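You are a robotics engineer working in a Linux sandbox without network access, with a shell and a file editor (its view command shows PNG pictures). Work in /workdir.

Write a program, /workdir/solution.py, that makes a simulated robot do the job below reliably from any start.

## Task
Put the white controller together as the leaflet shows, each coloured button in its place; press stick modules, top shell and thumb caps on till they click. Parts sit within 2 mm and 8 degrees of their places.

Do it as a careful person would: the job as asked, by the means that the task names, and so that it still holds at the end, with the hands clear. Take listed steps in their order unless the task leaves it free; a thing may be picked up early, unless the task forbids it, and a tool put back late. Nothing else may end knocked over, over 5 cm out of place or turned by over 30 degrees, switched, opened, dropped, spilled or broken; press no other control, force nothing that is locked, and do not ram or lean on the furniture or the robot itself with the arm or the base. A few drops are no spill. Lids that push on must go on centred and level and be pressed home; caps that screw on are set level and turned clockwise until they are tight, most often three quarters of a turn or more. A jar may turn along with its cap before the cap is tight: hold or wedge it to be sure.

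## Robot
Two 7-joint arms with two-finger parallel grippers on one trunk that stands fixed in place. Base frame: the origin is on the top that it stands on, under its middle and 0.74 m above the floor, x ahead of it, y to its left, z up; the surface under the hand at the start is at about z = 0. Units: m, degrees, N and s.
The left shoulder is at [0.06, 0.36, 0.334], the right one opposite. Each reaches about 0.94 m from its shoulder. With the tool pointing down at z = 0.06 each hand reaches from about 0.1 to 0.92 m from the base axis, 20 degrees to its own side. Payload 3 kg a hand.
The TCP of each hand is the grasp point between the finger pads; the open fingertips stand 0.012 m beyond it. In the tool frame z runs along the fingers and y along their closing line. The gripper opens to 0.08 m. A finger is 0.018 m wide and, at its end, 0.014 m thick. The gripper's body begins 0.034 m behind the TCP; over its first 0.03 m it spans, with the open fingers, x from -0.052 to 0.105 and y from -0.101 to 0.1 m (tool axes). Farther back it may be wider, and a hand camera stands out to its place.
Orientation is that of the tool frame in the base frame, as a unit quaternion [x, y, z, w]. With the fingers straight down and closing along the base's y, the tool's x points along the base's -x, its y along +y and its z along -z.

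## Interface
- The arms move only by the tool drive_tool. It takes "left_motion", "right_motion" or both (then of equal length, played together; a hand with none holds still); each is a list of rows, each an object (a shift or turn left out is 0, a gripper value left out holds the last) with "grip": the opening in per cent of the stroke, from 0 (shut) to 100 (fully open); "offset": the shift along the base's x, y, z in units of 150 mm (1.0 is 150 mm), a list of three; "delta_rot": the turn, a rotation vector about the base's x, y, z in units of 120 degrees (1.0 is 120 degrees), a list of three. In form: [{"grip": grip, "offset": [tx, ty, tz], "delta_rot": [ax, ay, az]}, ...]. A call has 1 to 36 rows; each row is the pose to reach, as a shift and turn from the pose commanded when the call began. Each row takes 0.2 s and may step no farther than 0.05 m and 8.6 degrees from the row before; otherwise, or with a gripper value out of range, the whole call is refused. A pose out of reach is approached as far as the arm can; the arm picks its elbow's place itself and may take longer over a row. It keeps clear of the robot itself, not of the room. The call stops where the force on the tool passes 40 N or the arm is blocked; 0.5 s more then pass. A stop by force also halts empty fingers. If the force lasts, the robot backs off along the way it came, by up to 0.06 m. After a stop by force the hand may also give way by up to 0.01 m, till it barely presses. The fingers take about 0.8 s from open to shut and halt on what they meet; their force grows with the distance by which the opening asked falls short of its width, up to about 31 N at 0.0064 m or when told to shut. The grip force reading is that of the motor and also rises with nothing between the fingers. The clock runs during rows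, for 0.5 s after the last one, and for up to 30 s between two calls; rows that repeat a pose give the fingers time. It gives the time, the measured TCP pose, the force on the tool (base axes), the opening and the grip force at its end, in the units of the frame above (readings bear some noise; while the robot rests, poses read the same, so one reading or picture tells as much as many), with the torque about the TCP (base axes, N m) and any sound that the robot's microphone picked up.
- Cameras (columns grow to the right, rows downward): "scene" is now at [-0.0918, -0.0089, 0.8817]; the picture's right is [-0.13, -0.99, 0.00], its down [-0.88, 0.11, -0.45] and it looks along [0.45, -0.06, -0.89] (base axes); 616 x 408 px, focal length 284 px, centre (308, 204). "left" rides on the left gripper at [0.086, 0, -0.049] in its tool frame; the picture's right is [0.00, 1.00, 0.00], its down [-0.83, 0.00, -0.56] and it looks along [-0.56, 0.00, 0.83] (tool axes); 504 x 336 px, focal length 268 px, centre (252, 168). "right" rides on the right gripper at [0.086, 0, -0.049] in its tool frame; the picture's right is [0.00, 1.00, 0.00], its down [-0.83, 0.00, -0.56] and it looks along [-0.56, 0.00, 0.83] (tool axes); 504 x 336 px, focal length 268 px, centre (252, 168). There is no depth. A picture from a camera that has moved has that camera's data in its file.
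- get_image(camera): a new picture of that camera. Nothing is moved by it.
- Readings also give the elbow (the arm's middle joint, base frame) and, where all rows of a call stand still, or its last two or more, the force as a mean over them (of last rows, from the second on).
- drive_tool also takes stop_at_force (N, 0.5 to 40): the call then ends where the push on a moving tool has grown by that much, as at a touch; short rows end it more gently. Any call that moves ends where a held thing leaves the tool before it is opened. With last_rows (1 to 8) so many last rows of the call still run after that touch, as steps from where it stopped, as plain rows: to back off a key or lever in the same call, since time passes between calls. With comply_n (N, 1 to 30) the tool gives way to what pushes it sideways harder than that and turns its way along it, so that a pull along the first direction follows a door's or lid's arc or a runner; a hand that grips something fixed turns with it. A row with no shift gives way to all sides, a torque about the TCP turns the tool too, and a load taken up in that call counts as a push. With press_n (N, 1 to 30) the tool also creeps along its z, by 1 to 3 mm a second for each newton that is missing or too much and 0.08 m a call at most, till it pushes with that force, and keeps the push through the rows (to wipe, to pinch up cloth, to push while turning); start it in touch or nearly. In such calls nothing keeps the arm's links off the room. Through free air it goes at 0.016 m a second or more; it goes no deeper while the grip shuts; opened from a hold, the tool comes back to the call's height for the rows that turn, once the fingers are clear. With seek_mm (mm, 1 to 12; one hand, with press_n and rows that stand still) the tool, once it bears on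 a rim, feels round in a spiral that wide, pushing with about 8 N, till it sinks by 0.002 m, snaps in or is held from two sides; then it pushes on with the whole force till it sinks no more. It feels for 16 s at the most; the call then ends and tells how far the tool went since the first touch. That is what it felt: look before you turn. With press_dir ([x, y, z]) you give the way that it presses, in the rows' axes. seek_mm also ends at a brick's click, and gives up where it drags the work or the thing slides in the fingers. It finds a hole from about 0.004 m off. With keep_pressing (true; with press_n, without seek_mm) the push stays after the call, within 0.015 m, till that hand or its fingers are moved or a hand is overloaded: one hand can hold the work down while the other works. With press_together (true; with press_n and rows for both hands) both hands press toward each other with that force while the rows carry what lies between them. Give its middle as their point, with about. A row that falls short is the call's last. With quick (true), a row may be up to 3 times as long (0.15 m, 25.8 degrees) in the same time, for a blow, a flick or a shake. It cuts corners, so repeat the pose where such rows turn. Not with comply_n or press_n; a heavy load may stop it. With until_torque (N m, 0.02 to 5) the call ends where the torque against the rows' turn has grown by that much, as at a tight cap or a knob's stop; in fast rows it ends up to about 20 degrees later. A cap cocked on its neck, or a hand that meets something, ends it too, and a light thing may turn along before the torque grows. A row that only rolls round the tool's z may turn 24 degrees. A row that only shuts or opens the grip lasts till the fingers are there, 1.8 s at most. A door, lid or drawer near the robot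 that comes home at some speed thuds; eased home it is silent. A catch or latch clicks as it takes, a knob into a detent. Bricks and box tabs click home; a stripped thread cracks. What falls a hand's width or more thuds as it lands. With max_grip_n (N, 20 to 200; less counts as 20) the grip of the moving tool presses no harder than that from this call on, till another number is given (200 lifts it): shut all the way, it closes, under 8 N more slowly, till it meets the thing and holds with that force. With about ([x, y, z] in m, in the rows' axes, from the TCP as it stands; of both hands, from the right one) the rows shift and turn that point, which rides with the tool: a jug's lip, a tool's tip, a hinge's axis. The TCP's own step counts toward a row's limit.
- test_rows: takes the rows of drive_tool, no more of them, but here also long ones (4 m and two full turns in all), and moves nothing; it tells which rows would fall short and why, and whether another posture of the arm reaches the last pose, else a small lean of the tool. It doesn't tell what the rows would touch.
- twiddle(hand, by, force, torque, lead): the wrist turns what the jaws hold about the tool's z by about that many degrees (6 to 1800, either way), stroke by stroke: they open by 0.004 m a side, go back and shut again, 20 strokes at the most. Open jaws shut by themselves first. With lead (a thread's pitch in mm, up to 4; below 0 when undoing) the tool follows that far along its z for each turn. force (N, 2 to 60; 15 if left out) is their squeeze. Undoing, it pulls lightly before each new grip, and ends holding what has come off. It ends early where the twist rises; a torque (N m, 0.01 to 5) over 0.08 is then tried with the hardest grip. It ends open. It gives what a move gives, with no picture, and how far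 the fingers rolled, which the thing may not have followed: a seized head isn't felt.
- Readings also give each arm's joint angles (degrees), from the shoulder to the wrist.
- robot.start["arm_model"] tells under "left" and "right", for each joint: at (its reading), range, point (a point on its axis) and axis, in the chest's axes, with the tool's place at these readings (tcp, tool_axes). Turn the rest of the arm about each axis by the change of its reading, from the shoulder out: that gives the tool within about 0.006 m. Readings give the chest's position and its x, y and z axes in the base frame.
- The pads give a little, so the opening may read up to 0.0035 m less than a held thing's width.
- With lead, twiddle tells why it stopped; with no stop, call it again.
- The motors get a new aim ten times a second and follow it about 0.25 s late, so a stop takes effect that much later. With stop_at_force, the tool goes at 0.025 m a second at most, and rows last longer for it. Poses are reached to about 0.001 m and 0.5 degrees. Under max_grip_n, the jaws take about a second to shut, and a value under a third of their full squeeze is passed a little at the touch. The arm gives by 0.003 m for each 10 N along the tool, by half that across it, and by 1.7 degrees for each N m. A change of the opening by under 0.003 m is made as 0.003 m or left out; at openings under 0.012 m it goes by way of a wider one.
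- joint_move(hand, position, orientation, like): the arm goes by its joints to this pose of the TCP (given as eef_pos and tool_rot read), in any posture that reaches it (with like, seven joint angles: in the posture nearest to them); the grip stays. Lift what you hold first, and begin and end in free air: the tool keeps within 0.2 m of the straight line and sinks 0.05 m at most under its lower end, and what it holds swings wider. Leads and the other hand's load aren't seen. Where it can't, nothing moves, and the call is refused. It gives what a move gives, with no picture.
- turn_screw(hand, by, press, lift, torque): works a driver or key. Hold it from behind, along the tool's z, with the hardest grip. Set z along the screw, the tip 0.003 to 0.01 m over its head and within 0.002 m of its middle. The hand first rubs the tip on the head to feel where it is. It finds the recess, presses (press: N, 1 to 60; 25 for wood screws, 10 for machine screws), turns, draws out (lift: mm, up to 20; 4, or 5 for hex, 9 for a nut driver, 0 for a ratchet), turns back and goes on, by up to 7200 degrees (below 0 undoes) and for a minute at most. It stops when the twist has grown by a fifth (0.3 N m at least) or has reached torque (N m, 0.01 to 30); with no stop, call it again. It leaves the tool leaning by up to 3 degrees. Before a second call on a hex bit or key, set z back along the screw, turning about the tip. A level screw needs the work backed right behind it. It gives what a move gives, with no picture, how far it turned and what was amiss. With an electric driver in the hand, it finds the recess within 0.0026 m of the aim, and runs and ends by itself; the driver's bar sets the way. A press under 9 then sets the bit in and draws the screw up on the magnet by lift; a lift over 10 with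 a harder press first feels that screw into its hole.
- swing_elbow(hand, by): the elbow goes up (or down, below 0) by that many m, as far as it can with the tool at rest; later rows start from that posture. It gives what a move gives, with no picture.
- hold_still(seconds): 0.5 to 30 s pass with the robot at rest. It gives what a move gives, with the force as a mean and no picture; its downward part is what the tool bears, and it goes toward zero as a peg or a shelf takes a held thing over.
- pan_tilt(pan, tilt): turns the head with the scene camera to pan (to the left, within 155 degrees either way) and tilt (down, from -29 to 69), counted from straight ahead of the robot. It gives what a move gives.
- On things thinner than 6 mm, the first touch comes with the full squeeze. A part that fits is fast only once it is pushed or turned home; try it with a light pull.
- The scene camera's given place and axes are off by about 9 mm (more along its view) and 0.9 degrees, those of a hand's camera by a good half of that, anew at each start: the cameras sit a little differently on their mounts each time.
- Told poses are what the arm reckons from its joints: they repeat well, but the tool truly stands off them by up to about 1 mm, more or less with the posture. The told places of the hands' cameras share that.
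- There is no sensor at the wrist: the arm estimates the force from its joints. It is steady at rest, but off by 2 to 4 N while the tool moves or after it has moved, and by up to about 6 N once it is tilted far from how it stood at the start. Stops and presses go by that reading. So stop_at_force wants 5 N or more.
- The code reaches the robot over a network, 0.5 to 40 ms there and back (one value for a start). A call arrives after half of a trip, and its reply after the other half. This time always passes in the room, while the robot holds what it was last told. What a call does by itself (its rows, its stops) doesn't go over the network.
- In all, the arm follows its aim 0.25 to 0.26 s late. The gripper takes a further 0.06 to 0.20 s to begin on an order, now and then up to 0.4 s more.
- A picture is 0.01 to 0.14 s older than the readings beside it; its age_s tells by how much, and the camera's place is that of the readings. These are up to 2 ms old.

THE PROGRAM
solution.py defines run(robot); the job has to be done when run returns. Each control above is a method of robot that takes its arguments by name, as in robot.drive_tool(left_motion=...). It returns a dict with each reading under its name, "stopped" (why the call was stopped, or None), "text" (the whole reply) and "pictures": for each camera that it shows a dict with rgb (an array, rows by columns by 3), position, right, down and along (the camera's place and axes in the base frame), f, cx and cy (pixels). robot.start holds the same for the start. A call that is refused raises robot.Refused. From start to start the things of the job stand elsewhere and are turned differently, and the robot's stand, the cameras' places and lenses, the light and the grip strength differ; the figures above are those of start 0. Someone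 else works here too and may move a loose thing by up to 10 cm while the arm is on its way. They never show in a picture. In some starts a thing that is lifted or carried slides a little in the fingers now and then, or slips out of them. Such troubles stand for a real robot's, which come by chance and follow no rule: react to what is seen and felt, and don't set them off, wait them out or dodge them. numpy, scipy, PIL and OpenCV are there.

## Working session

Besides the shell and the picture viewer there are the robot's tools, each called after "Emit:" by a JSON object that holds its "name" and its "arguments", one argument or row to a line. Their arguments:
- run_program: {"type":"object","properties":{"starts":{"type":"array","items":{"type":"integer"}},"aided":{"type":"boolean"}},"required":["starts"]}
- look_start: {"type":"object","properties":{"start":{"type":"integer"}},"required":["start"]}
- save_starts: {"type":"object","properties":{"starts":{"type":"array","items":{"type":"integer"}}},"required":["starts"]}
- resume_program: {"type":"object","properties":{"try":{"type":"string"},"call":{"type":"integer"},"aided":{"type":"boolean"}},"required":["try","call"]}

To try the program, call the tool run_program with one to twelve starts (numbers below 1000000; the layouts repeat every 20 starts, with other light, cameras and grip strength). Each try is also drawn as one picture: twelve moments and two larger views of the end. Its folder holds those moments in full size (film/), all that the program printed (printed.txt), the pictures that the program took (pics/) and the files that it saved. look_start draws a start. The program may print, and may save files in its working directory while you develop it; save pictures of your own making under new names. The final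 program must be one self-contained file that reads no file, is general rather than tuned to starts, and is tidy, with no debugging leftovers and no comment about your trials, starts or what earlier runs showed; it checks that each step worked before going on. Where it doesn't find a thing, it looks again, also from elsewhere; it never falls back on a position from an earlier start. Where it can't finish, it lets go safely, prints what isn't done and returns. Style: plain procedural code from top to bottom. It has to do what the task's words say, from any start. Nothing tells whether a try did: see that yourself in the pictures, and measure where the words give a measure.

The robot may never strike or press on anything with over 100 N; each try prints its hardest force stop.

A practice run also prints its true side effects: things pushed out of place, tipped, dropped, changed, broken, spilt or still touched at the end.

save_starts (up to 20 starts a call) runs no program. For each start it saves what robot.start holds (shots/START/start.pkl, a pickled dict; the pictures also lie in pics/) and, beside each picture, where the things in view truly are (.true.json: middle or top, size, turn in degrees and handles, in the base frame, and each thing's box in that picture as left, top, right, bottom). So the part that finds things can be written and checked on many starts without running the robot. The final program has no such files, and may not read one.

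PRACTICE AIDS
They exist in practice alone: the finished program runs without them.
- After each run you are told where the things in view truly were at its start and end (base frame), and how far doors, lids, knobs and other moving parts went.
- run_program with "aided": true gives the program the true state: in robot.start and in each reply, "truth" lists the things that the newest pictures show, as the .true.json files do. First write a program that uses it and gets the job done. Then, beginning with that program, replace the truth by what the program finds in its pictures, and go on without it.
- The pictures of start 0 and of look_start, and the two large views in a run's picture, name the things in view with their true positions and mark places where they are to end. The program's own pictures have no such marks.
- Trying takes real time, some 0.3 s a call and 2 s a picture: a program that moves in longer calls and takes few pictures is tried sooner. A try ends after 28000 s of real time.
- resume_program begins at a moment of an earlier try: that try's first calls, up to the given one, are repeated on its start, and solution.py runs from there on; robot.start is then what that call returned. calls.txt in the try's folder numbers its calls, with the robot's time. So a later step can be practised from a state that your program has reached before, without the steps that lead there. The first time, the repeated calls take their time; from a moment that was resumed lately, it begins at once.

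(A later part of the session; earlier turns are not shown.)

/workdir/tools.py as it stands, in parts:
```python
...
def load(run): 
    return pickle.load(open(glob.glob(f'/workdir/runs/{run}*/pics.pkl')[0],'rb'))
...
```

```bash
cd /workdir && cat src/c_fit.py src/d_arm.py
```

```text
# ---------------------------------------------------------------- fitting shapes to pictures

def project(view, points):
    """Pixels of points given in the camera's frame."""
    return points[..., :2] / np.maximum(points[..., 2:], 1.0) * view.focal + view.centre


def camera_of(view):
    return view.told @ state.mount[view.camera]


def lookup(image, pixels, border=cv2.BORDER_REPLICATE):
    pixels = np.asarray(pixels, np.float32)
    if pixels.ndim == 2:
        return lookup(image, pixels[:, None], border)[:, 0]
    return cv2.remap(image, pixels, None, cv2.INTER_LINEAR, borderMode=border)


def hidden(shape, points, eye, reach=24.0):
    """Which of the points the shape hides from the eye; all in the shape's frame."""
    steps = np.r_[np.arange(0.8, 5, 0.6), np.arange(5, reach, 1.0)]
    rays = points[:, None] + unit(eye - points)[:, None] * steps[:, None]
    cells = np.clip(np.round((rays - shape.corner) / VOXEL).astype(int), 0, np.array(shape.grid.shape[::-1]) - 1)
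    return shape.grid[cells[..., 2], cells[..., 1], cells[..., 0]].any(1)


def visible_edges(shape, to_camera, view, blockers=(), count=2000):
    """Indices, pixels and picture normals of the edge samples in sight; blockers are (shape, pose in the camera)."""
    eye = inv(to_camera)[:3, 3]
    rays = eye - shape.points
    first, second = (shape.first * rays).sum(1) > 0, (shape.second * rays).sum(1) > 0
    index = np.flatnonzero((first != second) | (shape.sharp & first))
    index = index[::len(index) // (2 * count) + 1]
    index = index[~hidden(shape, shape.points[index], eye)]
    for other, pose in blockers:
        index = index[~hidden(other, apply(inv(pose) @ to_camera, shape.points[index]), inv(pose)[:3, 3], 45.0)]
    if not len(index):
        return index, np.zeros((0, 2)), np.zeros((0, 2))
    points = apply(to_camera, shape.points[index])
    pixels = project(view, points)
    along = project(view, points + 0.5 * shape.tangents[index] @ to_camera[:3, :3].T) - pixels
    keep = (lookup(view.free, pixels, cv2.BORDER_CONSTANT) > 0.99) & (points[:, 2] > 20)
    keep &= norm(along, axis=1) > 0.15 * view.focal / points[:, 2]
    return index[keep], pixels[keep], unit(along[keep])[:, ::-1] * [1, -1]


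def find_edges(view, pixels, normals, reach):
    """For each pixel, how far along its normal the likeliest edge lies, and how clear it is (0 to 1)."""
    steps = np.arange(-reach - 1, reach + 1.01, 0.5)
    spots = pixels[:, None] + normals[:, None] * steps[:, None]
    along = normals[:, None, ::-1] * [1, -1]
    profile = sum(lookup(view.tones, spots + shift * along) for shift in (-1, 0, 1)) / 3
    slope = norm(profile[:, 2:] - profile[:, :-2], axis=2)
    before, here, after = slope[:, :-2], slope[:, 1:-1], slope[:, 2:]
    steps = steps[2:-2]
    clear = here ** 2 / (here ** 2 + view.noise ** 2) * ((here >= before) & (here > after))
    best = np.argmax(clear * np.sqrt(here) * np.exp(-(steps / reach) ** 2 * 1.5), 1)
    pick = np.arange(len(pixels)), best
    fraction = (before[pick] - after[pick]) / np.minimum(before[pick] - 2 * here[pick] + after[pick], -1e-6) / 4
    return steps[best] + np.clip(fraction, -0.25, 0.25), clear[pick]


def fit_edges(shape, views, placed, spread, reaches=(5, 3, 2, 2, 1.5), blockers=None, start=None):
    """The parameters that lay the shape's edges on those in the views, the share of edges matched, and the
    parameters' uncertainty. placed(parameters, view) is the shape's pose in that camera; spread is the prior."""
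    spread = np.asarray(spread, float)
    values = np.zeros(len(spread)) if start is None else np.array(start, float)
    loose = np.flatnonzero(spread > 0)
    for reach in reaches:
        slopes, offsets, clears = [], [], []
        for view in views:
            pose = placed(values, view)
            index, pixels, normals = visible_edges(shape, pose, view, blockers(view) if blockers else ())
            if len(index) < 5:
                continue
            offset, clear = find_edges(view, pixels, normals, reach)
            moved = [project(view, apply(placed(values + 0.01 * np.eye(len(spread))[k], view), shape.points[index]))
                     for k in loose]
            slopes.append(np.stack([((m - pixels) * normals).sum(1) / 0.01 for m in moved], 1))
            offsets.append(offset)
            clears.append(clear)
        if not slopes:
            return values, 0.0, spread
        slopes, offsets, clears = np.vstack(slopes), np.concatenate(offsets), np.concatenate(clears)
        step = np.zeros(len(loose))
        for scale in (1.0, 0.6, 0.4, 0.3):
            weights = clears / (1 + ((offsets - slopes @ step) / (scale * reach)) ** 2) ** 2 * EDGE_WEIGHT
            normal = slopes.T @ (slopes * weights[:, None]) + np.diag(spread[loose] ** -2)
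            step = np.linalg.solve(normal, slopes.T @ (weights * offsets) - values[loose] / spread[loose] ** 2)
        values[loose] += step
    doubt = np.zeros(len(spread))
    doubt[loose] = np.sqrt(np.diag(inv(normal)))
    return values, float(np.mean(clears * np.exp(-((offsets - slopes @ step) / 0.9) ** 2))), doubt


def fit_pose(shape, views, pose, spread, reaches=(5, 3, 2, 2, 1.5), others=()):
    """The pose refined within the spread (three shifts, three turns, base axes), and the share of edges matched."""
    def placed(values, view):
        return inv(camera_of(view)) @ nudged(pose, values, shape.middle)

    def blockers(view):
        return [(other, inv(camera_of(view)) @ where) for other, where in others]

    values, match, _ = fit_edges(shape, views, placed, spread, reaches, blockers)
    return nudged(pose, values, shape.middle), match


def edge_field(view, blur):
    """The picture's edges as doubled-angle unit vectors, blurred by so many pixels."""
    if blur not in view.fields:
        gy, gx = np.gradient(view.tones, axis=(0, 1))
        power = (gx ** 2 + gy ** 2).sum(2)
        around = cv2.GaussianBlur(power, (0, 0), 2.0)
        weight = view.free / (0.5 * power + 0.5 * around + view.noise ** 2)
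        field = np.dstack([(gx ** 2 - gy ** 2).sum(2) * weight, (2 * gx * gy).sum(2) * weight])
        view.fields[blur] = cv2.GaussianBlur(field, (0, 0), blur)
    return view.fields[blur]


def scan(shape, views, poses, radius, step=1.0, count=120):
    """Slide each pose over the table within the radius; gives (score, pose) of each one's best place, best first."""
    line = np.arange(-int(radius / step), int(radius / step) + 1) * step
    shifts = np.array([(x, y) for x in line for y in line if np.hypot(x, y) <= radius], np.float32)
    found = []
    for pose in poses:
        scores = np.zeros(len(shifts))
        for view in views:
            to_camera = inv(camera_of(view))
            index, pixels, normals = visible_edges(shape, to_camera @ pose, view, count=count)
            if len(index) < 5:
                continue
            points = apply(to_camera @ pose, shape.points[index]).astype(np.float32)
            moved = project(view, points + (shifts @ to_camera[:3, :2].T.astype(np.float32))[:, None])
            blur = max(0.5, round(step * view.focal / points[:, 2].mean()) * 0.5)
            doubled = np.c_[normals[:, 0] ** 2 - normals[:, 1] ** 2, 2 * normals[:, 0] * normals[:, 1]]
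            seen = lookup(edge_field(view, blur), moved, cv2.BORDER_CONSTANT)
            scores += seen.reshape(len(shifts), -1) @ doubled.ravel().astype(np.float32) / len(index) / len(views)
        found.append((scores.max(), flat(*shifts[scores.argmax()]) @ pose))
    return sorted(found, key=lambda item: -item[0])


def fit_mount(hand, shape, views, pose):
    """Find how the hand's camera sits from views of one part; gives the part's pose and the share of edges matched."""
    def placed(values, view):
        return inv(view.told @ CAMERA @ frame(values[6:9], values[9:])) @ nudged(pose, values, shape.middle)

    def misses(values):
        offsets = [project(view, apply(placed(values, view), marks)) - seen for view, seen in zip(views, targets)]
        return np.r_[np.ravel(offsets), values / spread]

    marks, values = shape.points[::60], np.zeros(12)
    spread = np.array([8, 8, 6, 0.2, 0.2, 3, 4, 4, 6, 0.7, 0.7, 0.7])
    state.mount[hand] = CAMERA
    for radius, heights in ((18, (-9, -6, -3, 0, 3, 6, 9)), (4, (-2, 0, 2))):
        guess, targets = nudged(pose, values, shape.middle), []
        for view in views:
            tries = [nudged(guess, [0, 0, z, 0, 0, yaw], shape.middle) for z in heights for yaw in (-1.5, 0, 1.5)]
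            single = fit_pose(shape, [view], scan(shape, [view], tries, radius)[0][1], [2, 2, 2, 0.2, 0.2, 1], (3, 2, 1.5))[0]
            targets.append(project(view, apply(inv(camera_of(view)) @ single, marks)))
        start = least_squares(misses, values, loss='cauchy').x
        values, match, _ = fit_edges(shape, views, placed, spread, (3, 2, 2, 1.5), start=start)
        state.mount[hand] = CAMERA @ frame(values[6:9], values[9:])
    return nudged(pose, values, shape.middle), match
# ---------------------------------------------------------------- moving the arms

def tool_at(position, yaw, lean=0.0):
    """A tool pose with the fingers down. At yaw 0 the camera is on the robot's side; lean raises the camera."""
    return frame(position, (0, 0, yaw)) @ frame(rotvec=(0, lean, 0)) @ DOWN


def tool_pose(hand):
    pose = frame(1000 * np.array(state.reading[hand + '_eef_pos']))
    pose[:3, :3] = Rotation.from_quat(state.reading[hand + '_tool_rot']).as_matrix()
    return pose


def shoulder(hand):
    return np.array([60.0, 360.0 * SIDE[hand]])


def easy_yaw(hand, position):
    """The yaw at which the wrist is in the middle of its range."""
    return heading(position[:2] - shoulder(hand)) - 45 * SIDE[hand]


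def tool_numbers(hand, pose):
    """Position, lean (as a rotation vector) and yaw, the yaw counted the way the wrist can turn."""
    axis = np.cross([0, 0, -1.0], pose[:3, 2])
    lean = unit(axis) * np.degrees(np.arctan2(norm(axis), -pose[2, 2]))
    middle = easy_yaw(hand, pose[:3, 3])
    return np.r_[pose[:3, 3], lean, middle + wrap(yaw_of(frame(rotvec=-lean) @ pose @ DOWN) - middle)]


def way_between(hand, start, goal, step=45.0):
    first = tool_numbers(hand, start)
    change = tool_numbers(hand, goal) - first
    count = int(np.ceil(max(norm(change[:3]) / step, norm(change[3:]) / 7.8, 0.1)))
    stations = first + np.outer(np.arange(1, count + 1) / count, change)
    return [frame(numbers[:3], numbers[3:6]) @ flat(0, 0, 0, numbers[6]) @ DOWN for numbers in stations]


def rows_for(hand, poses, grip=None):
    aim = state.aim[hand]
    rows = [{'offset': list((pose[:3, 3] - aim[:3, 3]) / 150), 'delta_rot': list(rotvec_of(pose @ inv(aim)) / 120)}
            for pose in poses]
    return [dict(row, grip=float(np.clip(grip / 0.8, 0, 100))) for row in rows] if grip is not None else rows


def drive(hand, poses, grip=None, **options):
    """Play the poses, with the jaws going to grip (mm). True if the tool got to the last one."""
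    for start in range(0, len(poses), 22):
        part = poses[start:start + 22]
        state.reading = state.robot.drive_tool(**{hand + '_motion': rows_for(hand, part, grip)}, **options)
        state.aim[hand] = part[-1]
        miss = inv(part[-1]) @ tool_pose(hand)
        if state.reading['stopped'] or 'press_n' in options or norm(miss[:3, 3]) > 5 or norm(rotvec_of(miss)) > 3:
            state.aim[hand] = tool_pose(hand)
            return False
    return True


def move(hand, *goals, grip=None, step=45.0, rest=0, **options):
    poses = [state.aim[hand]]
    for goal in goals:
        poses += way_between(hand, poses[-1], goal, step)
    return drive(hand, poses[1:] + poses[-1:] * rest, grip, **options)


def shift(hand, x=0.0, y=0.0, z=0.0, **options):
    return move(hand, frame((x, y, z)) @ state.aim[hand], **options)


def opening(hand):
    return 1000 * state.reading[hand + '_finger_gap']


def hand_blocks(gap):
    """The hand as blocks (least corner, most corner) in the tool's frame; the first six are the fingers."""
    half = gap / 2
    finger = [((-9, half, -7), (9, half + 14, 12)), ((-10, half + 4, -18), (10, half + 21, -7)),
              ((-10.5, half + 4, -45), (10.5, half + 27, -18))]
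    blocks = np.array(finger + [((x0, -y1, z0), (x1, -y0, z1)) for (x0, y0, z0), (x1, y1, z1) in finger]
                      + [((-22, -101, -110), (22, 101, -34)), ((-52, -18, -80), (-22, 18, -42)), ((22, -16, -85), (105, 16, -36))])
    return blocks


def corners_of(block):
    return np.array([(x, y, z) for x in block[:, 0] for y in block[:, 1] for z in block[:, 2]])


def make_view(picture, camera):
    """A picture made ready for fitting. A hand camera's place is reckoned from the tool's reading."""
    told = frame(1000 * np.array(picture['position']))
    told[:3, :3] = Rotation.from_matrix(np.array([picture['right'], picture['down'], picture['along']]).T).as_matrix()
    tones = cv2.GaussianBlur(np.sqrt(picture['rgb'].astype(np.float32) + 4), (0, 0), 0.7)
    grain = np.median(norm(tones[1:-1, 2:] - tones[1:-1, :-2], axis=2)) / 2
    view = SimpleNamespace(camera=camera, told=told, focal=picture['f'], rgb=picture['rgb'], tones=tones, fields={},
                           centre=np.array([picture['cx'], picture['cy']]) - 0.5, noise=2.5 * grain + 0.03)
    covered = np.pad(np.zeros(np.subtract(tones.shape[:2], 2), np.uint8), 1, constant_values=1)
    if camera in SIDE:
        view.told = told @ inv(CAMERA)
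        view.told[:3, 3] = tool_pose(camera)[:3, 3]
        for block in hand_blocks(opening(camera))[:6]:
            pixels = project(view, apply(inv(state.mount[camera]), corners_of(block)))
            cv2.fillConvexPoly(covered, cv2.convexHull(pixels.round().astype(np.int32)), 1)
    view.free = 1.0 - cv2.dilate(covered, np.ones((5, 5), np.uint8)).astype(np.float32)
    return view


def photo(camera):
    return make_view(state.robot.get_image(camera=camera)['pictures'][camera], camera)


def viewing_pose(target, yaw, lean, distance, lowest=50.0):
    """The tool pose whose camera has the target in the middle of its picture."""
    pose = tool_at((0, 0, 0), yaw, lean)
    sight, lens = (pose @ CAMERA)[:3, 2:].T
    position = np.asarray(target, float) - lens - sight * distance
    return frame(position + sight * max(lowest - position[2], 0) / sight[2]) @ pose
```

```bash
cd /workdir && cat dev.py tools.py rec.py exp/e3.py exp/e6.py
```

```text
import glob
for _f in sorted(glob.glob('/workdir/src/[0a-y]_*.py')): exec(compile(open(_f).read(),_f,'exec'))
from tools import load, save, up, grid, survey, truth, gam
import time
np.set_printoptions(precision=2,suppress=True,linewidth=200)
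def mkview(p,camera=None):
    camera=camera or p.get('cam','right')
    state.reading=p['read']
    if camera!='scene' and camera+'_eef_pos' not in p['read']:
        R=np.array([p['right'],p['down'],p['along']]).T@CAMERA[:3,:3].T
        state.reading={camera+'_eef_pos':np.array(p['position'])-R@CAMERA[:3,3]/1000,camera+'_tool_rot':[0,1,0,0],camera+'_finger_gap':0.08}
    return make_view(p,camera)
def overlay(view,items,k=4,g=0.6,crop=None,pad=15):
    im=up(gam(view.rgb,g),k).copy(); allp=[]
    for shape,pose in items:
        i,px,n=visible_edges(shape,inv(camera_of(view))@pose,view); allp.append(px)
        for u,v in px: cv2.circle(im,(int(round((u+.5)*k-.5)),int(round((v+.5)*k-.5))),0 if k<4 else 1,(255,0,0),-1)
    px=np.vstack(allp)
    if len(px)==0: return im[:10,:10]
    lo=np.maximum(px.min(0)-pad,0).astype(int)*k; hi=(px.max(0)+pad).astype(int)*k
    if crop: c=px.mean(0).astype(int); lo=np.maximum(c-crop//2,0)*k; hi=lo+crop*k
    return np.ascontiguousarray(im[lo[1]:hi[1],lo[0]:hi[0]][::-1,::-1])
def residuals(shape,views,poses,names=None,reach=2.5):
    """per edge group: best dx,dy,dz,dr"""
    data={}
    for v,pose in zip(views,poses):
        T=inv(camera_of(v))@pose; i,px,n=visible_edges(shape,T,v)
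        if len(i)<5: continue
        o,c=find_edges(v,px,n,reach); out=unit((shape.first[i]+shape.second[i])*[1,1,0])
        J=np.stack([((project(v,apply(T,shape.points[i]+0.01*d))-px)*n).sum(1)/0.01 for d in (np.eye(3)[0],np.eye(3)[1],np.eye(3)[2],out)],1)
        for g in np.unique(shape.group[i]):
            m=shape.group[i]==g; data.setdefault(g,[]).append(np.c_[J[m],o[m],c[m]])
    for g in sorted(data):
        if names is not None and g//100 not in names: continue
        D=np.vstack(data[g]); J,o,c=D[:,:4],D[:,4],D[:,5]; x=np.zeros(4)
        if len(D)<15: continue
        for s in (2,1,.6,.5,.5,.5):
            w=c/(1+((o-J@x)/s)**2)**2; x=np.linalg.solve(J.T@(J*w[:,None])+np.eye(4)*2,J.T@(w*o))
        print(g//100,'side' if g%100==99 else 'z%.1f'%((g%100-4)/2),len(D),'dx,dy,dz,dr',x,'q %.2f'%w.mean())
import pickle
STARTS=(20,21,22,23,24,26,27,33,35,36,38)
def pics(start,run='01[45]'):
    return pickle.load(open(sorted(glob.glob('/workdir/runs/%s_start%d/pics.pkl'%(run,start)))[-1],'rb'))
def true_base(P):
    c=1000*np.array([t for t in truth(P) if t['name']=='lower shell'][0]['centre']); return flat(c[0]+22,c[1],7,-90)
def setup(s):
    c=pickle.load(open('/workdir/cal.pkl','rb'))[s]; state.mount.update(c['mount']); return pics(s),c['base']
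def all_truth(s):
    T=truth(survey(s%20))
    return [t for t in T if 'leaflet' not in t['name'] and 'tray' not in t['name']]
import pickle, cv2, numpy as np, glob, json
def load(run): 
    return pickle.load(open(glob.glob(f'/workdir/runs/{run}*/pics.pkl')[0],'rb'))
def save(name, im): cv2.imwrite('/workdir/tmp/'+name, cv2.cvtColor(np.ascontiguousarray(im), cv2.COLOR_RGB2BGR))
def up(im,k): return cv2.resize(im,None,fx=k,fy=k,interpolation=cv2.INTER_CUBIC)
def grid(ims, n):
    h=max(i.shape[0] for i in ims); w=max(i.shape[1] for i in ims)
    ims=[np.pad(i,((0,h-i.shape[0]),(0,w-i.shape[1]),(0,0))) for i in ims]
    while len(ims)%n: ims.append(np.zeros_like(ims[0]))
    return np.vstack([np.hstack(ims[i:i+n]) for i in range(0,len(ims),n)])
def survey(s):
    return pickle.load(open(glob.glob(f'/workdir/runs/00[45]_start{s}/pics.pkl')[0],'rb'))
def truth(P):
    T=[]
    for p in P:
        for t in p['truth'] or []:
            if 'size' in t and t['centre'][0]<0.8 and not any(u['name']==t['name'] and np.linalg.norm(np.subtract(u['centre'],t['centre']))<0.004 for u in T): T.append(t)
    return T
from scipy.spatial.transform import Rotation as Rot
def campose(p, cal=None):
    C=np.array(p['position'],float); R=np.array([p['right'],p['down'],p['along']],float).T
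    u,_,v=np.linalg.svd(R); R=u@v
    if cal is not None:
        C=C+R@cal[:3]; R=R@Rot.from_rotvec(cal[3:6]).as_matrix()
    return C,R
def proj(p, X, cal=None):
    C,R=campose(p,cal); q=(np.asarray(X)-C)@R
    f=p['f']; xy=q[...,:2]/q[...,2:]
    if cal is not None and len(cal)>6:
        f=f*(1+cal[6]); xy=xy*(1+cal[7]*(xy**2).sum(-1,keepdims=True))
    return xy*f+[p['cx']-.5,p['cy']-.5]
def back(p, uv, z, cal=None):
    C,R=campose(p,cal); uv=np.asarray(uv,float)
    d=np.concatenate([(uv-[p['cx']-.5,p['cy']-.5])/p['f'],np.ones(uv.shape[:-1]+(1,))],-1)@R.T
    return C+d*((z-C[2])/d[...,2])[...,None]
def ortho(p, c, yaw, z, w, h, res, cal=None, img=None):
    """part frame: u right, v up; yaw = direction of u"""
    a=np.radians(yaw); U=np.array([np.cos(a),np.sin(a),0]); V=np.array([-np.sin(a),np.cos(a),0])
    us=(np.arange(int(round(w/res)))+.5)*res-w/2; vs=h/2-(np.arange(int(round(h/res)))+.5)*res
    X=np.array([c[0],c[1],z])+us[None,:,None]*U+vs[:,None,None]*V
    m=proj(p,X,cal).astype(np.float32)
    return cv2.remap(p['rgb'] if img is None else img,m[...,0],m[...,1],cv2.INTER_CUBIC)
def ruler(im, w, h, step=0.01):
    im=np.ascontiguousarray(im); H,W=im.shape[:2]; res=w/W
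    for k in range(-int(w/2/step),int(w/2/step)+1):
        x=int(round(W/2+k*step/res-.5)); cv2.line(im,(x,0),(x,8),(255,0,0),1); cv2.putText(im,str(int(round(k*step*1000))),(x-8,20),0,0.4,(255,0,0),1)
        for j in range(-int(h/2/step),int(h/2/step)+1):
            y=int(round(H/2-j*step/res-.5)); cv2.drawMarker(im,(x,y),(255,0,0),cv2.MARKER_CROSS,5,1)
    for j in range(-int(h/2/step),int(h/2/step)+1):
        y=int(round(H/2-j*step/res-.5)); cv2.putText(im,str(int(round(j*step*1000))),(2,y+4),0,0.4,(255,0,0),1)
    return im
gam=lambda im,g=0.55:(255*(np.clip(im,0,255)/255.)**g).astype(np.uint8)
# ---- development recorder
import pickle, time
class Recorder:
    def __init__(self, robot):
        self.robot = robot; self.start = robot.start; self.Refused = robot.Refused
        self.pics = []; self.tag = ''; self.last = robot.start; self.truth = {}; self.n = 0
    def __getattr__(self, name):
        def call(**kw):
            reply = getattr(self.robot, name)(**kw); self.n += 1
            if name == 'get_image':
                d = dict(reply['pictures'][kw['camera']]); d.update(name=self.tag, cam=kw['camera'], truth=reply.get('truth'), call=self.n,
                    mount={k: v.copy() for k, v in state.mount.items()},
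                    read={k: v for k, v in self.last.items() if k not in ('pictures', 'truth', 'text', 'arm_model')})
                self.pics.append(d)
            elif 't' in reply: self.last = reply
            return reply
        return call
    def dump(self): pickle.dump(self.pics, open('pics.pkl', 'wb'))
np.set_printoptions(precision=2, suppress=True, linewidth=200)
def log(*a):
    with open('log.txt', 'a') as f: print(*a, file=f)
def say(h, what):
    r = state.reading
    extra = {k: str(v)[:150 if k != 'stopped' else 20] for k, v in r.items() if not any(k.startswith(a) for a in ('left_', 'right_', 'chest', 'head', 'text', 'pictures', 'truth', 'right joints', 'left joints', 'stops so', 'stopped in', 'arm_model')) and v is not None}
    log('   ', what, '#%d' % state.robot.n, tool_pose(h)[:3, 3], np.round(r[h + '_joint angles']).astype(int), np.round(1000 * np.array(r[h + '_elbow'])), extra)
def snap(h,name):
    state.robot.tag=name; return photo(h)
def err(h,goal):
    T=tool_pose(h); return np.r_[T[:3,3]-goal[:3,3], rotvec_of(T@inv(goal))]
def say(h,what):
    r=state.reading
    extra={k:str(v)[:200 if k!='stopped' else 20] for k,v in r.items() if not any(k.startswith(a) for a in ('left_','right_','chest','head','text','pictures','truth','right joints','left joints','stops so')) and v is not None}
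    print('   ',what,'#%d'%state.robot.n,tool_pose(h)[:3,3],'F',r[h+'_contact_force'],'gap',r[h+'_finger_gap'],r[h+'_gripper_force'],extra)
def settle(h,goal,tol=0.3):
    for k in range(6):
        e=goal[:3,3]-tool_pose(h)[:3,3]
        if norm(e[:2])<tol and abs(e[2])<0.6: break
        shift(h,*(e*(1 if k==0 else 0.6)))
    return k
JOBS=[('battery',(402,-41,7,-107),(0,-3,2.9),90,0,4.0,46,4,0),
      ('motor',(404,40,7,18),(-58.5,-48,2.9),180,0,11,20,6,0),
      ('motor',(464,-149,7,-116),(58.5,-48,2.9),180,0,11,20,6,0),
      ('board',(273,210,7,-90),(0,0,12.4),180,20,0.8,46,6,0),
      ('module',(313,-100,7,-90),(-15,-13,16),180,0,3.5,16,3,1),
      ('module',(313,-150,7,-90),(15,-13,16),180,0,3.5,16,3,1),
      ('direction pad',(396,-294,-1,-148),(-42,4,16),180,0,6,24,3,0),
      ('button pad',(373,-195,7,-90),(42,4,16),180,0,3,39,3,0),
      ('button',(486,-46,-1,180),(42,-8.5,18),180,0,7,9,5,0),
      ('button',(469,94,7,90),(29.5,4,18),270,-3.5,7,9,5,0),
      ('button',(462,8,7,90),(42,16.5,18),270,-3.5,7,9,5,0),
      ('button',(353,-90,7,-90),(54.5,4,18),180,-3.5,7,9,5,0),
      ('top shell',(419,210,7,-90),(0,0,12.6),180,0,6,58,10,1),
      ('cap',(275,-84,7,-90),(-15,-13,31),180,0,5,19,8,1),
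      ('cap',(257,-150,7,-90),(15,-13,31),180,2,5,19,8,1)]
def run(robot):
    R=state.robot=Recorder(robot); state.reading=robot.start; state.aim={h:tool_pose(h) for h in SIDE}
    try: work()
    finally: R.dump()
def work():
    S=make_shapes(); h='right'
    state.mount[h]=np.array([[-0.01154, -0.82773, -0.56105, 80.94855], [0.99992, -0.00663, -0.01079, -4.71996], [0.00521, -0.56113, 0.82774, -46.22472], [0.0, 0.0, 0.0, 1.0]])
    base=flat(337.88,30.05,6.96,-89.89); board=base@flat(-0.2,0.58,12.3,0.2)
    placed=[(S['module'],board@flat(x,-13,3.6)) for x in (-15,15)]
    for n,(kind,at,seat,gyaw,off,tip,width,entry,click) in list(enumerate(JOBS))[6:]:
        print(n,kind); shape=S[kind]; pose=flat(*at)
        G=tool_at((0,0,tip+12),gyaw)@frame((off,0,0))
        T=pose@G; top=shape.points[:,2].max()
        move(h,frame((0,0,90-state.aim[h][2,3]))@state.aim[h],frame((0,0,90-T[2,3]))@T@frame((-40,0,0)),grip=min(width+30,80))
        move(h,frame((0,0,62-T[2,3]))@T@frame((-40,0,0)),rest=3); A=snap(h,'pickA')
        move(h,frame((0,0,top-tip+8))@T,rest=3); B=snap(h,'pickB')
        pose=scan(shape,[A,B],[pose],5)[0][1]; pose,m=fit_pose(shape,[A,B],pose,[3,3,0.5,0,0,3],(3,2,2,1.5)); print('  found',pose[:3,3],yaw_of(pose),m)
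        T=pose@G
        move(h,frame((0,0,4))@T,grip=width+8,step=8); settle(h,frame((0,0,4))@T); shift(h,z=-4,step=2); k=settle(h,T,0.5); say(h,'at grasp %d %s'%(k,err(h,T)))
        C=snap(h,'open'); p2,m=fit_pose(shape,[C],pose,[1,1,0.1,0,0,1],(3,2,1.5)); print('  open',(inv(C.told)@p2)[:3,3],(inv(C.told)@pose)[:3,3],m)
        drive(h,[state.aim[h]]*2,grip=0); say(h,'closed')
        D=snap(h,'closed'); p2,m=fit_pose(shape,[D],pose,[1,1,0.1,0,0,1],(3,2,1.5)); held=inv(D.told)@p2; print('  closed',held[:3,3],yaw_of(p2)-yaw_of(D.told@DOWN),m)
        shift(h,z=10,step=4); shift(h,z=85-state.aim[h][2,3],step=20); say(h,'lifted')
        P=base@flat(*seat)@inv(held)
        move(h,frame((0,0,85-P[2,3]))@P,frame((0,0,30))@P,rest=3,step=25); say(h,'hover')
        E=snap(h,'hover'); p3,m=fit_pose(shape,[E],E.told@held,[1,1,0.1,0.3,0.3,1],(3,2,1.5)); print('  in hand',(inv(E.told)@p3)[:3,3],rotvec_of(p3@inv(E.told@held)),m)
        p4,m=fit_pose(shape,[E],E.told@held,[1,1,1,2,2,1],(3,2,1.5)); print('  in hand free',(inv(E.told)@p4)[:3,3],rotvec_of(p4@inv(E.told@held)),m)
        ref,refpose=('lower shell',base) if n==12 else ('board',board) if n<8 else ('button pad',placed[3][1]) if n<12 else ('top shell',placed[8][1])
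        b2,m=fit_pose(S[ref],[E],refpose,[1,1,0.2,0,0,0.3],(3,2,1.5),others=[(shape,p3)]+[q for q in placed if q[0] is not S[ref] and n<13]); print('  ref',(b2[:3,3]-refpose[:3,3]),yaw_of(b2)-yaw_of(refpose),m)
        goal=b2@flat(*seat[:2],3.6) if n<8 else b2@flat(seat[0]-42,seat[1]-4,2) if n<12 else base@flat(*seat) if n==12 else b2@inv(refpose)@board@flat(*seat[:2],seat[2]-12.3)
        P=goal@inv(held)
        move(h,frame((0,0,entry+2))@P,step=8); k=settle(h,frame((0,0,entry+2))@P); say(h,'above %d %s'%(k,err(h,P)))
        ok=shift(h,z=-entry-3.5,step=0.8,stop_at_force=8); say(h,'down %s %s'%(ok,err(h,P)))
        if err(h,P)[2]>1.8 and not click:
            drive(h,[state.aim[h]]*2,press_n=8,seek_mm=2); say(h,'seek %s'%err(h,P)); print(state.reading['text'][-300:])
        if click:
            for k in range(8):
                shift(h,z=-2,step=0.7); say(h,'press %s'%err(h,P))
                if state.reading[h+'_contact_force'][2]>25: break
            shift(h,z=state.reading[h+'_contact_force'][2]/3.3,step=2)
        snap(h,'seated')
        drive(h,[state.aim[h]]*2,grip=width+6); say(h,'released')
        shift(h,z=10,step=4); shift(h,z=30,step=20,rest=3); F=snap(h,'check')
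        p5,m=fit_pose(shape,[F],goal,[1,1,1,1,1,2],(4,3,2,1.5)); print('  result',(inv(base)@p5)[:3,3],rotvec_of(inv(base)@p5),m)
        placed.append((shape,p5))
        if kind=='board':
            V=[F]
            for yaw,lean in ((90,30),(180,0)):
                move(h,viewing_pose((335,30,22),yaw,lean,140,70),rest=3); V.append(snap(h,'boardin'))
            board,m=fit_pose(shape,V,p5,[1,1,1,1,1,1]); print('  board',(inv(base)@board)[:3,3],rotvec_of(inv(base)@board),m)
PARK={'left':tool_at((480,420,400),-45),'right':tool_at((500,-300,420),45)}
def say(h,what):
    r=state.reading
    extra={k:str(v)[:150 if k!='stopped' else 20] for k,v in r.items() if not any(k.startswith(a) for a in ('left_','right_','chest','head','text','pictures','truth','right joints','left joints','stops so','stopped in','t')) and v is not None}
    print('   ',what,tool_pose(h)[:3,3],np.round(r[h+'_joint angles']).astype(int),np.round(1000*np.array(r[h+'_elbow'])),extra)
def look(h,tag,*a,**k):
    ok=move(h,viewing_pose(*a,**k),rest=2); state.robot.tag=tag; say(h,tag); return photo(h)
def run(robot):
    R=state.robot=Recorder(robot); state.reading=robot.start; state.aim={h:tool_pose(h) for h in SIDE}
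    try: work()
    finally: R.dump()
def work():
    R=state.robot
    c=1000*np.array([t for t in R.start['truth'] if t['name']=='lower shell'][0]['centre']); base=flat(c[0]+22,c[1],7,-90)
    for h in SIDE: shift(h,z=max(0,330-state.aim[h][2,3]))
    move('left',PARK['left']); say('left','park')
    move('right',tool_at((400,-250,300),60))
    for y in (-320,-190,-60): look('right','survey',(350,y,7),90,30,270)
    for yaw,lean in ((-30,0),(10,30),(90,0),(135,30),(180,0)): look('right','cal',apply(base,(0,-13,8)),yaw,lean,170)
    move('right',tool_at((400,-100,200),90),PARK['right']); say('right','park')
    move('left',tool_at((400,250,300),-60))
    for y in (210,70): look('left','survey',(350,y,7),-90,30,270)
    for yaw,lean in ((-180,0),(-135,30),(-90,0),(-10,30),(30,0)): look('left','cal',apply(base,(0,-13,8)),yaw,lean,170)
    for yaw in (-25,5): look('left','leaflet',apply(base,(0,255,170)),yaw,-25,400)
    look('left','dots',apply(base,(120,200,50)),-15,-5,220)
    move('left',tool_at((400,100,250),-45),PARK['left']); say('left','park')
```

View /workdir/tmp/o.png

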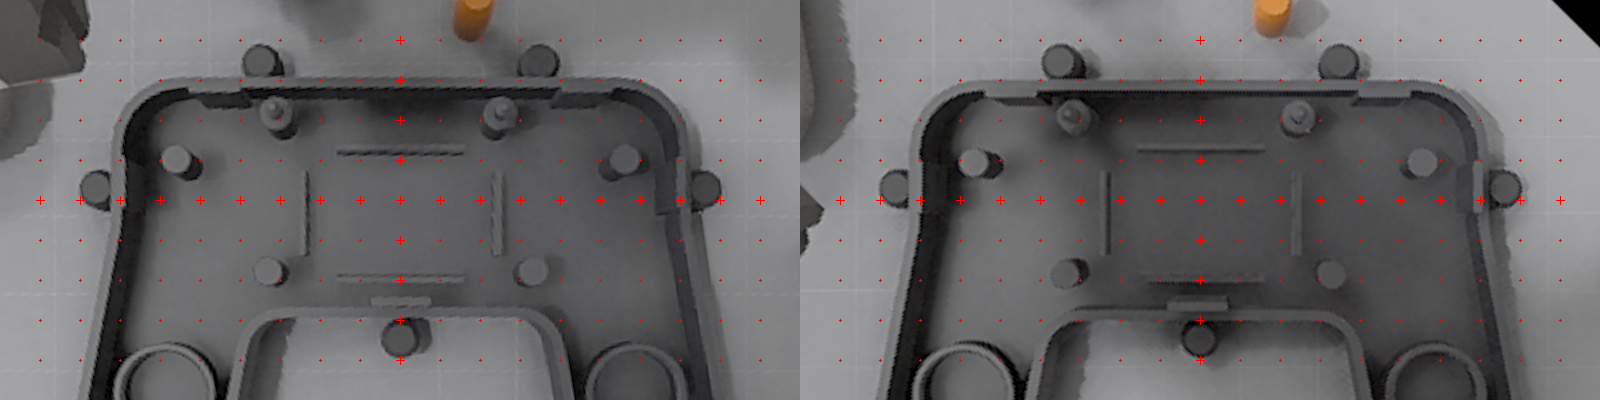

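View /workdir/start0/pics/000_scene.png

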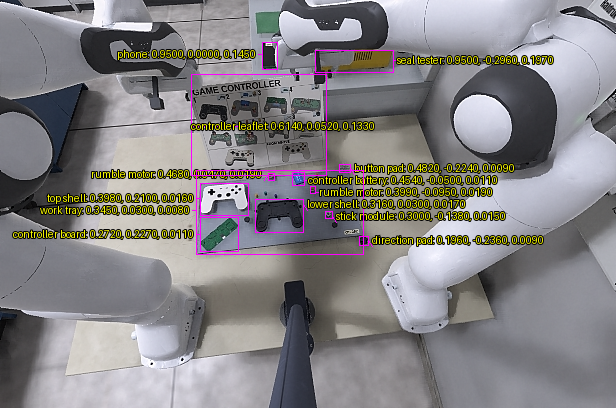

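```bash
cd /workdir && cat t1.py; cat exp/e2.py | head -90; ls runs | head -100
```

```text
from dev import *
stats={}
for s in STARTS:
    P,base=setup(s); V=[mkview(p) for p in P if p['name']=='survey']; T=all_truth(s)
    for v in V:
        L=np.log(cv2.GaussianBlur(v.rgb.astype(np.float32),(0,0),1.0)+6)
        def feat(l): return np.array([l.mean(),l[0]-l[1],l[2]-l[1]])
        fing=feat(np.median(np.vstack([L[325:335,10:50].reshape(-1,3),L[325:335,455:495].reshape(-1,3)]),0))
        def at(X):
            px=project(v,apply(inv(camera_of(v)),X)); 
            if lookup(v.free,px[None],cv2.BORDER_CONSTANT)[0]<0.99: return None
            return feat(lookup(L,px[None])[0])
        tr=[at(apply(base,(a,b,0))) for a in range(-250,251,25) for b in range(-110,120,25)]; tr=np.median([a for a in tr if a is not None],0)
        tb=[at(apply(base,(a,b,-8))) for a in range(-250,251,25) for b in (-150,-180)]; tb=[a for a in tb if a is not None]
        stats.setdefault('finger',[]).append(fing); stats.setdefault('tray',[]).append(tr); stats.setdefault('finger-tray',[]).append(fing-tr)
        if tb: stats.setdefault('table',[]).append(np.median(tb,0)-tr)
        for t in T:
            X=1000*np.array(t['centre']); X[2]=1000*t['foot_top_z'][1]-2
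            if 'shell' in t['name']: X=apply(flat(*X,t['yaw']),(0,22,0))
            if 'lower' in t['name']: X[2]=10
            if 'battery' in t['name']: X=apply(flat(*X,t['yaw']),(0,12,2))
            if 'board' in t['name']: X=apply(flat(*X,t['yaw']),(-42,4,-1))
            if 'motor' in t['name']: X=apply(flat(*X,t['yaw']),(4,0,2))
            f=at(X)
            if f is not None and t['tilt']<10: stats.setdefault(t['name'],[]).append(f-tr)
for k,a in stats.items(): a=np.array(a); print('%-20s'%k,len(a),np.percentile(a,5,0),np.median(a,0),np.percentile(a,95,0))
P,base=setup(23); V=[mkview(p) for p in P if p['name']=='cal']
u,w=np.meshgrid(np.arange(-100,100,.25),np.arange(50,-50,-.25)); X=apply(base,np.dstack([u,w,0*u+7]))
ims=[gam(lookup(v.rgb,project(v,apply(inv(camera_of(v)),X)),cv2.BORDER_CONSTANT)).copy() for v in (V[1],V[3])]
for im in ims:
    for a in range(-90,91,10):
        for b in range(-40,41,10): cv2.drawMarker(im,((a+100)*4,(50-b)*4),(255,0,0),cv2.MARKER_CROSS,9 if a==0 or b==0 else 3)
save('o.png',grid(ims,2))
def snap(h,name):
    state.robot.tag=name; return photo(h)
def err(h,goal):
    T=tool_pose(h); return np.r_[T[:3,3]-goal[:3,3], rotvec_of(T@inv(goal))]
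def say(h,what):
    r=state.reading
    extra={k:v for k,v in r.items() if not any(k.startswith(a) for a in ('left_','right_','chest','head','text','pictures','truth','right joints','left joints')) and v is not None}
    print('   ',what,'#%d'%state.robot.n,tool_pose(h)[:3,3],'F',r[h+'_contact_force'],'gap',r[h+'_finger_gap'],r[h+'_gripper_force'],extra)
def settle(h,goal,tol=0.3):
    for k in range(6):
        e=goal[:3,3]-tool_pose(h)[:3,3]
        if norm(e[:2])<tol and abs(e[2])<0.6: break
        shift(h,*(e*(1 if k==0 else 0.6)))
    return k
JOBS=[('battery',(402,-41,7,-107),(0,-3,2.9),90,0,4.0,46,4,0),
      ('motor',(404,40,7,18),(-58.5,-48,2.9),180,0,11,20,6,0),
      ('motor',(464,-149,7,-116),(58.5,-48,2.9),180,0,11,20,6,0),
      ('board',(273,210,7,-90),(0,0,12.4),180,20,0.8,46,6,0),
      ('module',(313,-100,7,-90),(-15,-13,16),180,0,3.5,16,3,1),
      ('module',(313,-150,7,-90),(15,-13,16),180,0,3.5,16,3,1),
      ('direction pad',(396,-294,-1,32),(-42,4,16),180,0,6,24,3,0),
      ('button pad',(373,-195,7,-90),(42,4,16),180,0,3,39,3,0),
      ('button',(486,-46,-1,-90),(42,-8.5,18),180,0,7,9,5,0),
      ('button',(469,94,7,-180),(29.5,4,18),270,-3.5,7,9,5,0),
      ('button',(462,8,7,-180),(42,16.5,18),270,-3.5,7,9,5,0),
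      ('button',(353,-90,7,-90),(54.5,4,18),180,-3.5,7,9,5,0),
      ('top shell',(419,210,7,-90),(0,0,12.6),180,0,6,58,10,1),
      ('cap',(275,-84,7,-90),(-15,-13,31),180,0,5,19,8,1),
      ('cap',(257,-150,7,-90),(15,-13,31),180,2,5,19,8,1)]
def run(robot):
    R=state.robot=Recorder(robot); state.reading=robot.start; state.aim={h:tool_pose(h) for h in SIDE}
    try: work()
    finally: R.dump()
def work():
    S=make_shapes(); h='right'
    move('left',tool_at((350,500,350),0))
    V=[]
    for yaw,lean in ((-30,0),(10,30),(90,0),(135,30),(180,0)):
        move(h,viewing_pose((325,30,15),yaw,lean,170),rest=3); V.append(snap(h,'shell'))
    base,m=fit_mount(h,S['lower shell'],V,flat(338,30,7,-90)); print('base',base[:3,3],rotvec_of(base),m,repr(state.mount[h].round(5).tolist()))
    for axis in (0,1):
        p0=tool_pose(h)[:3,3]; out=[]
        for d in [0.15]*16+[-0.15]*16:
            shift(h,*(d*np.eye(3)[axis])); out.append(tool_pose(h)[:3,3]-p0)
        print(np.array(out).T.round(1))
    placed=[]
    for n,(kind,at,seat,gyaw,off,tip,width,entry,click) in enumerate(JOBS[:6]):
        print(n,kind); shape=S[kind]; pose=flat(*at)
        G=tool_at((0,0,tip+12),gyaw)@frame((off,0,0))
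        T=pose@G; top=shape.points[:,2].max()
        move(h,frame((0,0,90-state.aim[h][2,3]))@state.aim[h],frame((0,0,90-T[2,3]))@T@frame((-40,0,0)),grip=min(width+30,80))
        move(h,frame((0,0,62-T[2,3]))@T@frame((-40,0,0)),rest=3); A=snap(h,'pickA')
        move(h,frame((0,0,top-tip+8))@T,rest=3); B=snap(h,'pickB')
        pose=scan(shape,[A,B],[pose],5)[0][1]; pose,m=fit_pose(shape,[A,B],pose,[3,3,0.5,0,0,3],(3,2,2,1.5)); print('  found',pose[:3,3],yaw_of(pose),m)
        T=pose@G
        move(h,frame((0,0,4))@T,grip=width+8,step=8); settle(h,frame((0,0,4))@T); shift(h,z=-4,step=2); k=settle(h,T,0.5); say(h,'at grasp %d %s'%(k,err(h,T)))
        C=snap(h,'open'); p2,m=fit_pose(shape,[C],pose,[1,1,0.1,0,0,1],(3,2,1.5)); print('  open',(inv(C.told)@p2)[:3,3],(inv(C.told)@pose)[:3,3],m)
        drive(h,[state.aim[h]]*2,grip=0); say(h,'closed')
        D=snap(h,'closed'); p2,m=fit_pose(shape,[D],pose,[1,1,0.1,0,0,1],(3,2,1.5)); held=inv(D.told)@p2; print('  closed',held[:3,3],yaw_of(p2)-yaw_of(D.told@DOWN),m)
        shift(h,z=10,step=4); shift(h,z=75-state.aim[h][2,3],step=20); say(h,'lifted')
        P=base@flat(*seat)@inv(held)
        move(h,frame((0,0,75-P[2,3]))@P,frame((0,0,30))@P,rest=3,step=25); say(h,'hover')
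        E=snap(h,'hover'); p3,m=fit_pose(shape,[E],E.told@held,[1,1,0.1,0.3,0.3,1],(3,2,1.5)); print('  in hand',(inv(E.told)@p3)[:3,3],rotvec_of(p3@inv(E.told@held)),m)
        p4,m=fit_pose(shape,[E],E.told@held,[1,1,1,2,2,1],(3,2,1.5)); print('  in hand free',(inv(E.told)@p4)[:3,3],rotvec_of(p4@inv(E.told@held)),m)
        ref,refpose=('board',board) if n>3 else ('lower shell',base)
        b2,m=fit_pose(S[ref],[E],refpose,[1,1,0.2,0,0,0.3],(3,2,1.5),others=[(shape,p3)]+[q for q in placed if q[0] is not S[ref] and (n<=3 or q[0] is not S['lower shell'])]); print('  ref',(b2[:3,3]-refpose[:3,3]),yaw_of(b2)-yaw_of(refpose),m)
        goal=(b2@flat(*seat[:2],3.6)) if n>3 else b2@flat(*seat)
        P=goal@inv(held)
        move(h,frame((0,0,entry+2))@P,step=8); k=settle(h,frame((0,0,entry+2))@P); say(h,'above %d %s'%(k,err(h,P)))
        ok=shift(h,z=-entry-3.5,step=0.8,stop_at_force=8); say(h,'down %s %s'%(ok,err(h,P)))
        if click:
            for k in range(4):
                shift(h,z=-2,step=0.7); say(h,'press %s'%err(h,P))
                if state.reading[h+'_contact_force'][2]>25: break
            shift(h,z=2*k+1,step=2)
        snap(h,'seated')
        drive(h,[state.aim[h]]*2,grip=width+6); say(h,'released')
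        shift(h,z=10,step=4); shift(h,z=30,step=20,rest=3); F=snap(h,'check')
        p5,m=fit_pose(shape,[F],goal,[1,1,1,1,1,2],(4,3,2,1.5)); print('  result',(inv(base)@p5)[:3,3],rotvec_of(inv(base)@p5),m)
        placed.append((shape,p5))
        if kind=='board':
            V=[F]
            for yaw,lean in ((90,30),(180,0)):
                move(h,viewing_pose((335,30,22),yaw,lean,140,70),rest=3); V.append(snap(h,'boardin'))
            board,m=fit_pose(shape,V,p5,[1,1,1,1,1,1]); print('  board',(inv(base)@board)[:3,3],rotvec_of(inv(base)@board),m)
002_start1
003_start0
004_start0
004_start1
004_start2
004_start3
004_start4
004_start5
004_start6
004_start7
004_start8
004_start9
005_start10
005_start11
005_start12
005_start13
005_start14
005_start15
005_start16
005_start17
005_start18
005_start19
006_start0
007_start0
008_start0
009_start14
010_start14
011_start14
012_start0
013_start0
014_start21
015_start20
015_start22
015_start23
015_start24
015_start26
015_start27
015_start31
015_start33
015_start35
015_start36
015_start38
015_start39
016_start0
```

```bash
cd /workdir; grep -A32 "top shell" runs/011_start14/printed.txt | cut -c1-230 | head -60; python - <<'E'
import pickle,glob
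s=pickle.load(open(sorted(glob.glob('shots/*/start.pkl'))[0],'rb'))
for h in ('right',):
    m=s['arm_model'][h]
    print(m)
print([j['range'] for j in s['arm_model']['left']['joints']] if 'joints' in s['arm_model']['left'] else '')
E
```

```text
12 top shell
  found [419.93 210.33   7.04] -89.91487175289318 0.7233770750904187
    at grasp 0 [ 0.27  0.17 -0.04 -0.16 -0.    0.24] #202 [420.2 210.5  25. ] F [0.9, 0.3, -0.9] gap 0.066 0.1 {'t': '493.3'}
  open [ 0.36  0.35 17.94] [ 0.15  0.27 17.96] 0.7298890539867606
    closed #204 [420.4 210.3  25. ] F [-2.2, -0.9, -1.0] gap 0.0576 35.4 {'t': '494.7'}
  closed [ 0.36 -0.12 17.93] -180.1966641117873 0.721291241950774
    lifted #207 [419.7 210.   83.8] F [-2.1, 0.6, -3.1] gap 0.0576 34.7 {'t': '497.0'}
    hover #208 [337.1  30.5  66.5] F [-0.9, 0.7, -0.8] gap 0.0576 34.6 {'t': '500.0'}
  in hand [ 0.45 -0.11 17.89] [-0.11 -0.13  0.02] 0.6634556865787538
  in hand free [ 0.47 -0.13 17.89] [-0.13 -0.21 -0.  ] 0.6648830713498054
  ref [ 0.11  0.74 -0.05] -0.07130518390907525 0.34433972419221964
    above 1 [ 0.15  0.08 11.91  0.02  0.    0.02] #211 [337.9  30.5  49.4] F [-0.4, -1.0, -1.1] gap 0.0576 34.9 {'t': '502.0'}
    down False [ 1.15  0.08  2.51 -0.47  0.    0.02] #212 [338.9  30.5  40. ] F [-1.6, 1.1, 0.1] gap 0.0576 34.5 {'stopped': 'stopped in row 17 (r', 't': '506.0', 'stopped in row 17 (right hand)': "the force on the tool changed by
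    press [ 0.95 -0.02  2.41 -0.22 -0.08  0.02] #213 [338.7  30.4  39.9] F [0.5, -1.6, 4.5] gap 0.0576 34.8 {'t': '507.1'}
    press [ 0.85  0.48  1.51 -0.3   0.    0.1 ] #214 [338.6  30.9  39. ] F [-1.8, -3.1, 9.5] gap 0.0576 34.5 {'t': '508.3'}
    press [ 0.75  0.48  1.41 -0.22 -0.08  0.1 ] #215 [338.5  30.9  38.9] F [-0.4, -1.3, 12.2] gap 0.0576 35.0 {'t': '509.4'}
    press [ 0.85  0.58  1.21 -0.14  0.    0.1 ] #216 [338.6  31.   38.7] F [-1.2, -2.5, 18.6] gap 0.0576 34.5 {'t': '510.6'}
    press [0.95 0.68 0.81 0.02 0.   0.1 ] #217 [338.7  31.1  38.3] F [-1.9, -4.0, 24.7] gap 0.0576 35.3 {'t': '511.7'}
    press [1.05 0.98 0.41 0.18 0.   0.1 ] #218 [338.8  31.4  37.9] F [-3.1, -5.5, 29.4] gap 0.0576 34.7 {'t': '512.9'}
    released #221 [338.3  30.8  39.9] F [-1.7, -0.4, -1.8] gap 0.0644 0.1 {'t': '516.4'}
  result [-0.21  0.8  15.15] [ 0.55 -0.56  0.19] 0.7985659237663248
13 cap
  found [275.05 -83.89   7.09] -90.07261389733851 0.7030713418586566
    at grasp 5 [-0.15 -0.51  0.51  0.24 -0.08 -0.09] #240 [274.9 -84.4  24.6] F [-1.2, 0.7, -1.4] gap 0.0276 0.1 {'t': '531.9'}
  open [ 0.03 -0.36 17.55] [-0.45 -0.12 17.52] 0.8063606776851963
    closed #242 [274.7 -84.5  25. ] F [-1.6, -0.3, 0.9] gap 0.0108 35.3 {'t': '533.1'}
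  closed [ 0.25 -0.75 17.93] -179.97366894371208 0.4321705245912831
    lifted #245 [275.  -84.2  85.7] F [-1.6, 0.6, -1.7] gap 0.0108 34.7 {'t': '535.4'}
    hover #246 [324.2  44.6  86.1] F [-1.2, 1.1, -1.6] gap 0.0108 34.6 {'t': '538.0'}
  in hand [ 0.59 -1.84 17.94] [ 0.01 -0.01 -0.  ] 0.46963809558208913
  in hand free [ 0.1  -1.84 18.27] [ 0.01 -0.28 -0.  ] 0.4857982183593186
  ref [-0.12 -0.21  0.03] -0.026975519225160838 0.7903097901054806
    above 3 [ 0.11 -0.16 10.18  0.2   0.15  0.07] #251 [324.6  45.   66.1] F [-1.0, 0.7, -2.0] gap 0.0176 35.0 {'t': '541.4'}
{'at': [21.11, 2.81, 4.77, 112.75, -0.26, 64.45, 26.0], 'range': [[-164.0, 164.0], [-99.0, 99.0], [-164.0, 164.0], [6.0, 174.0], [-164.0, 164.0], [-33.0, 179.0], [-209.0, 119.0]], 'point': [[0.06, -0.36, 0.0], [0.06, -0.36, 0.0], [0.0744, -0.3544, 0.3157], [0.1486, -0.3184, 0.3116], [0.4921, -0.1514, 0.2205], [0.4921, -0.1514, 0.2205], [0.5712, -0.1128, 0.1135]], 'axis': [[0.0, 0.0, 1.0], [-0.3602, 0.9329, 0.0], [0.0457, 0.0176, 0.9988], [-0.4365, 0.8997, 0.0041], [0.811, 0.3954, -0.4312], [-0.4382, 0.8989, 0.0], [0.0, 0.0, -1.0]], 'slides': [False, False, False, False, False, False, False], 'tcp': [0.5712, -0.1128, 0.0135], 'tool_axes': [[-1.0, 0.0003, 0.0], [0.0002, 1.0, 0.0], [0.0, 0.0, -1.0]]}
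```

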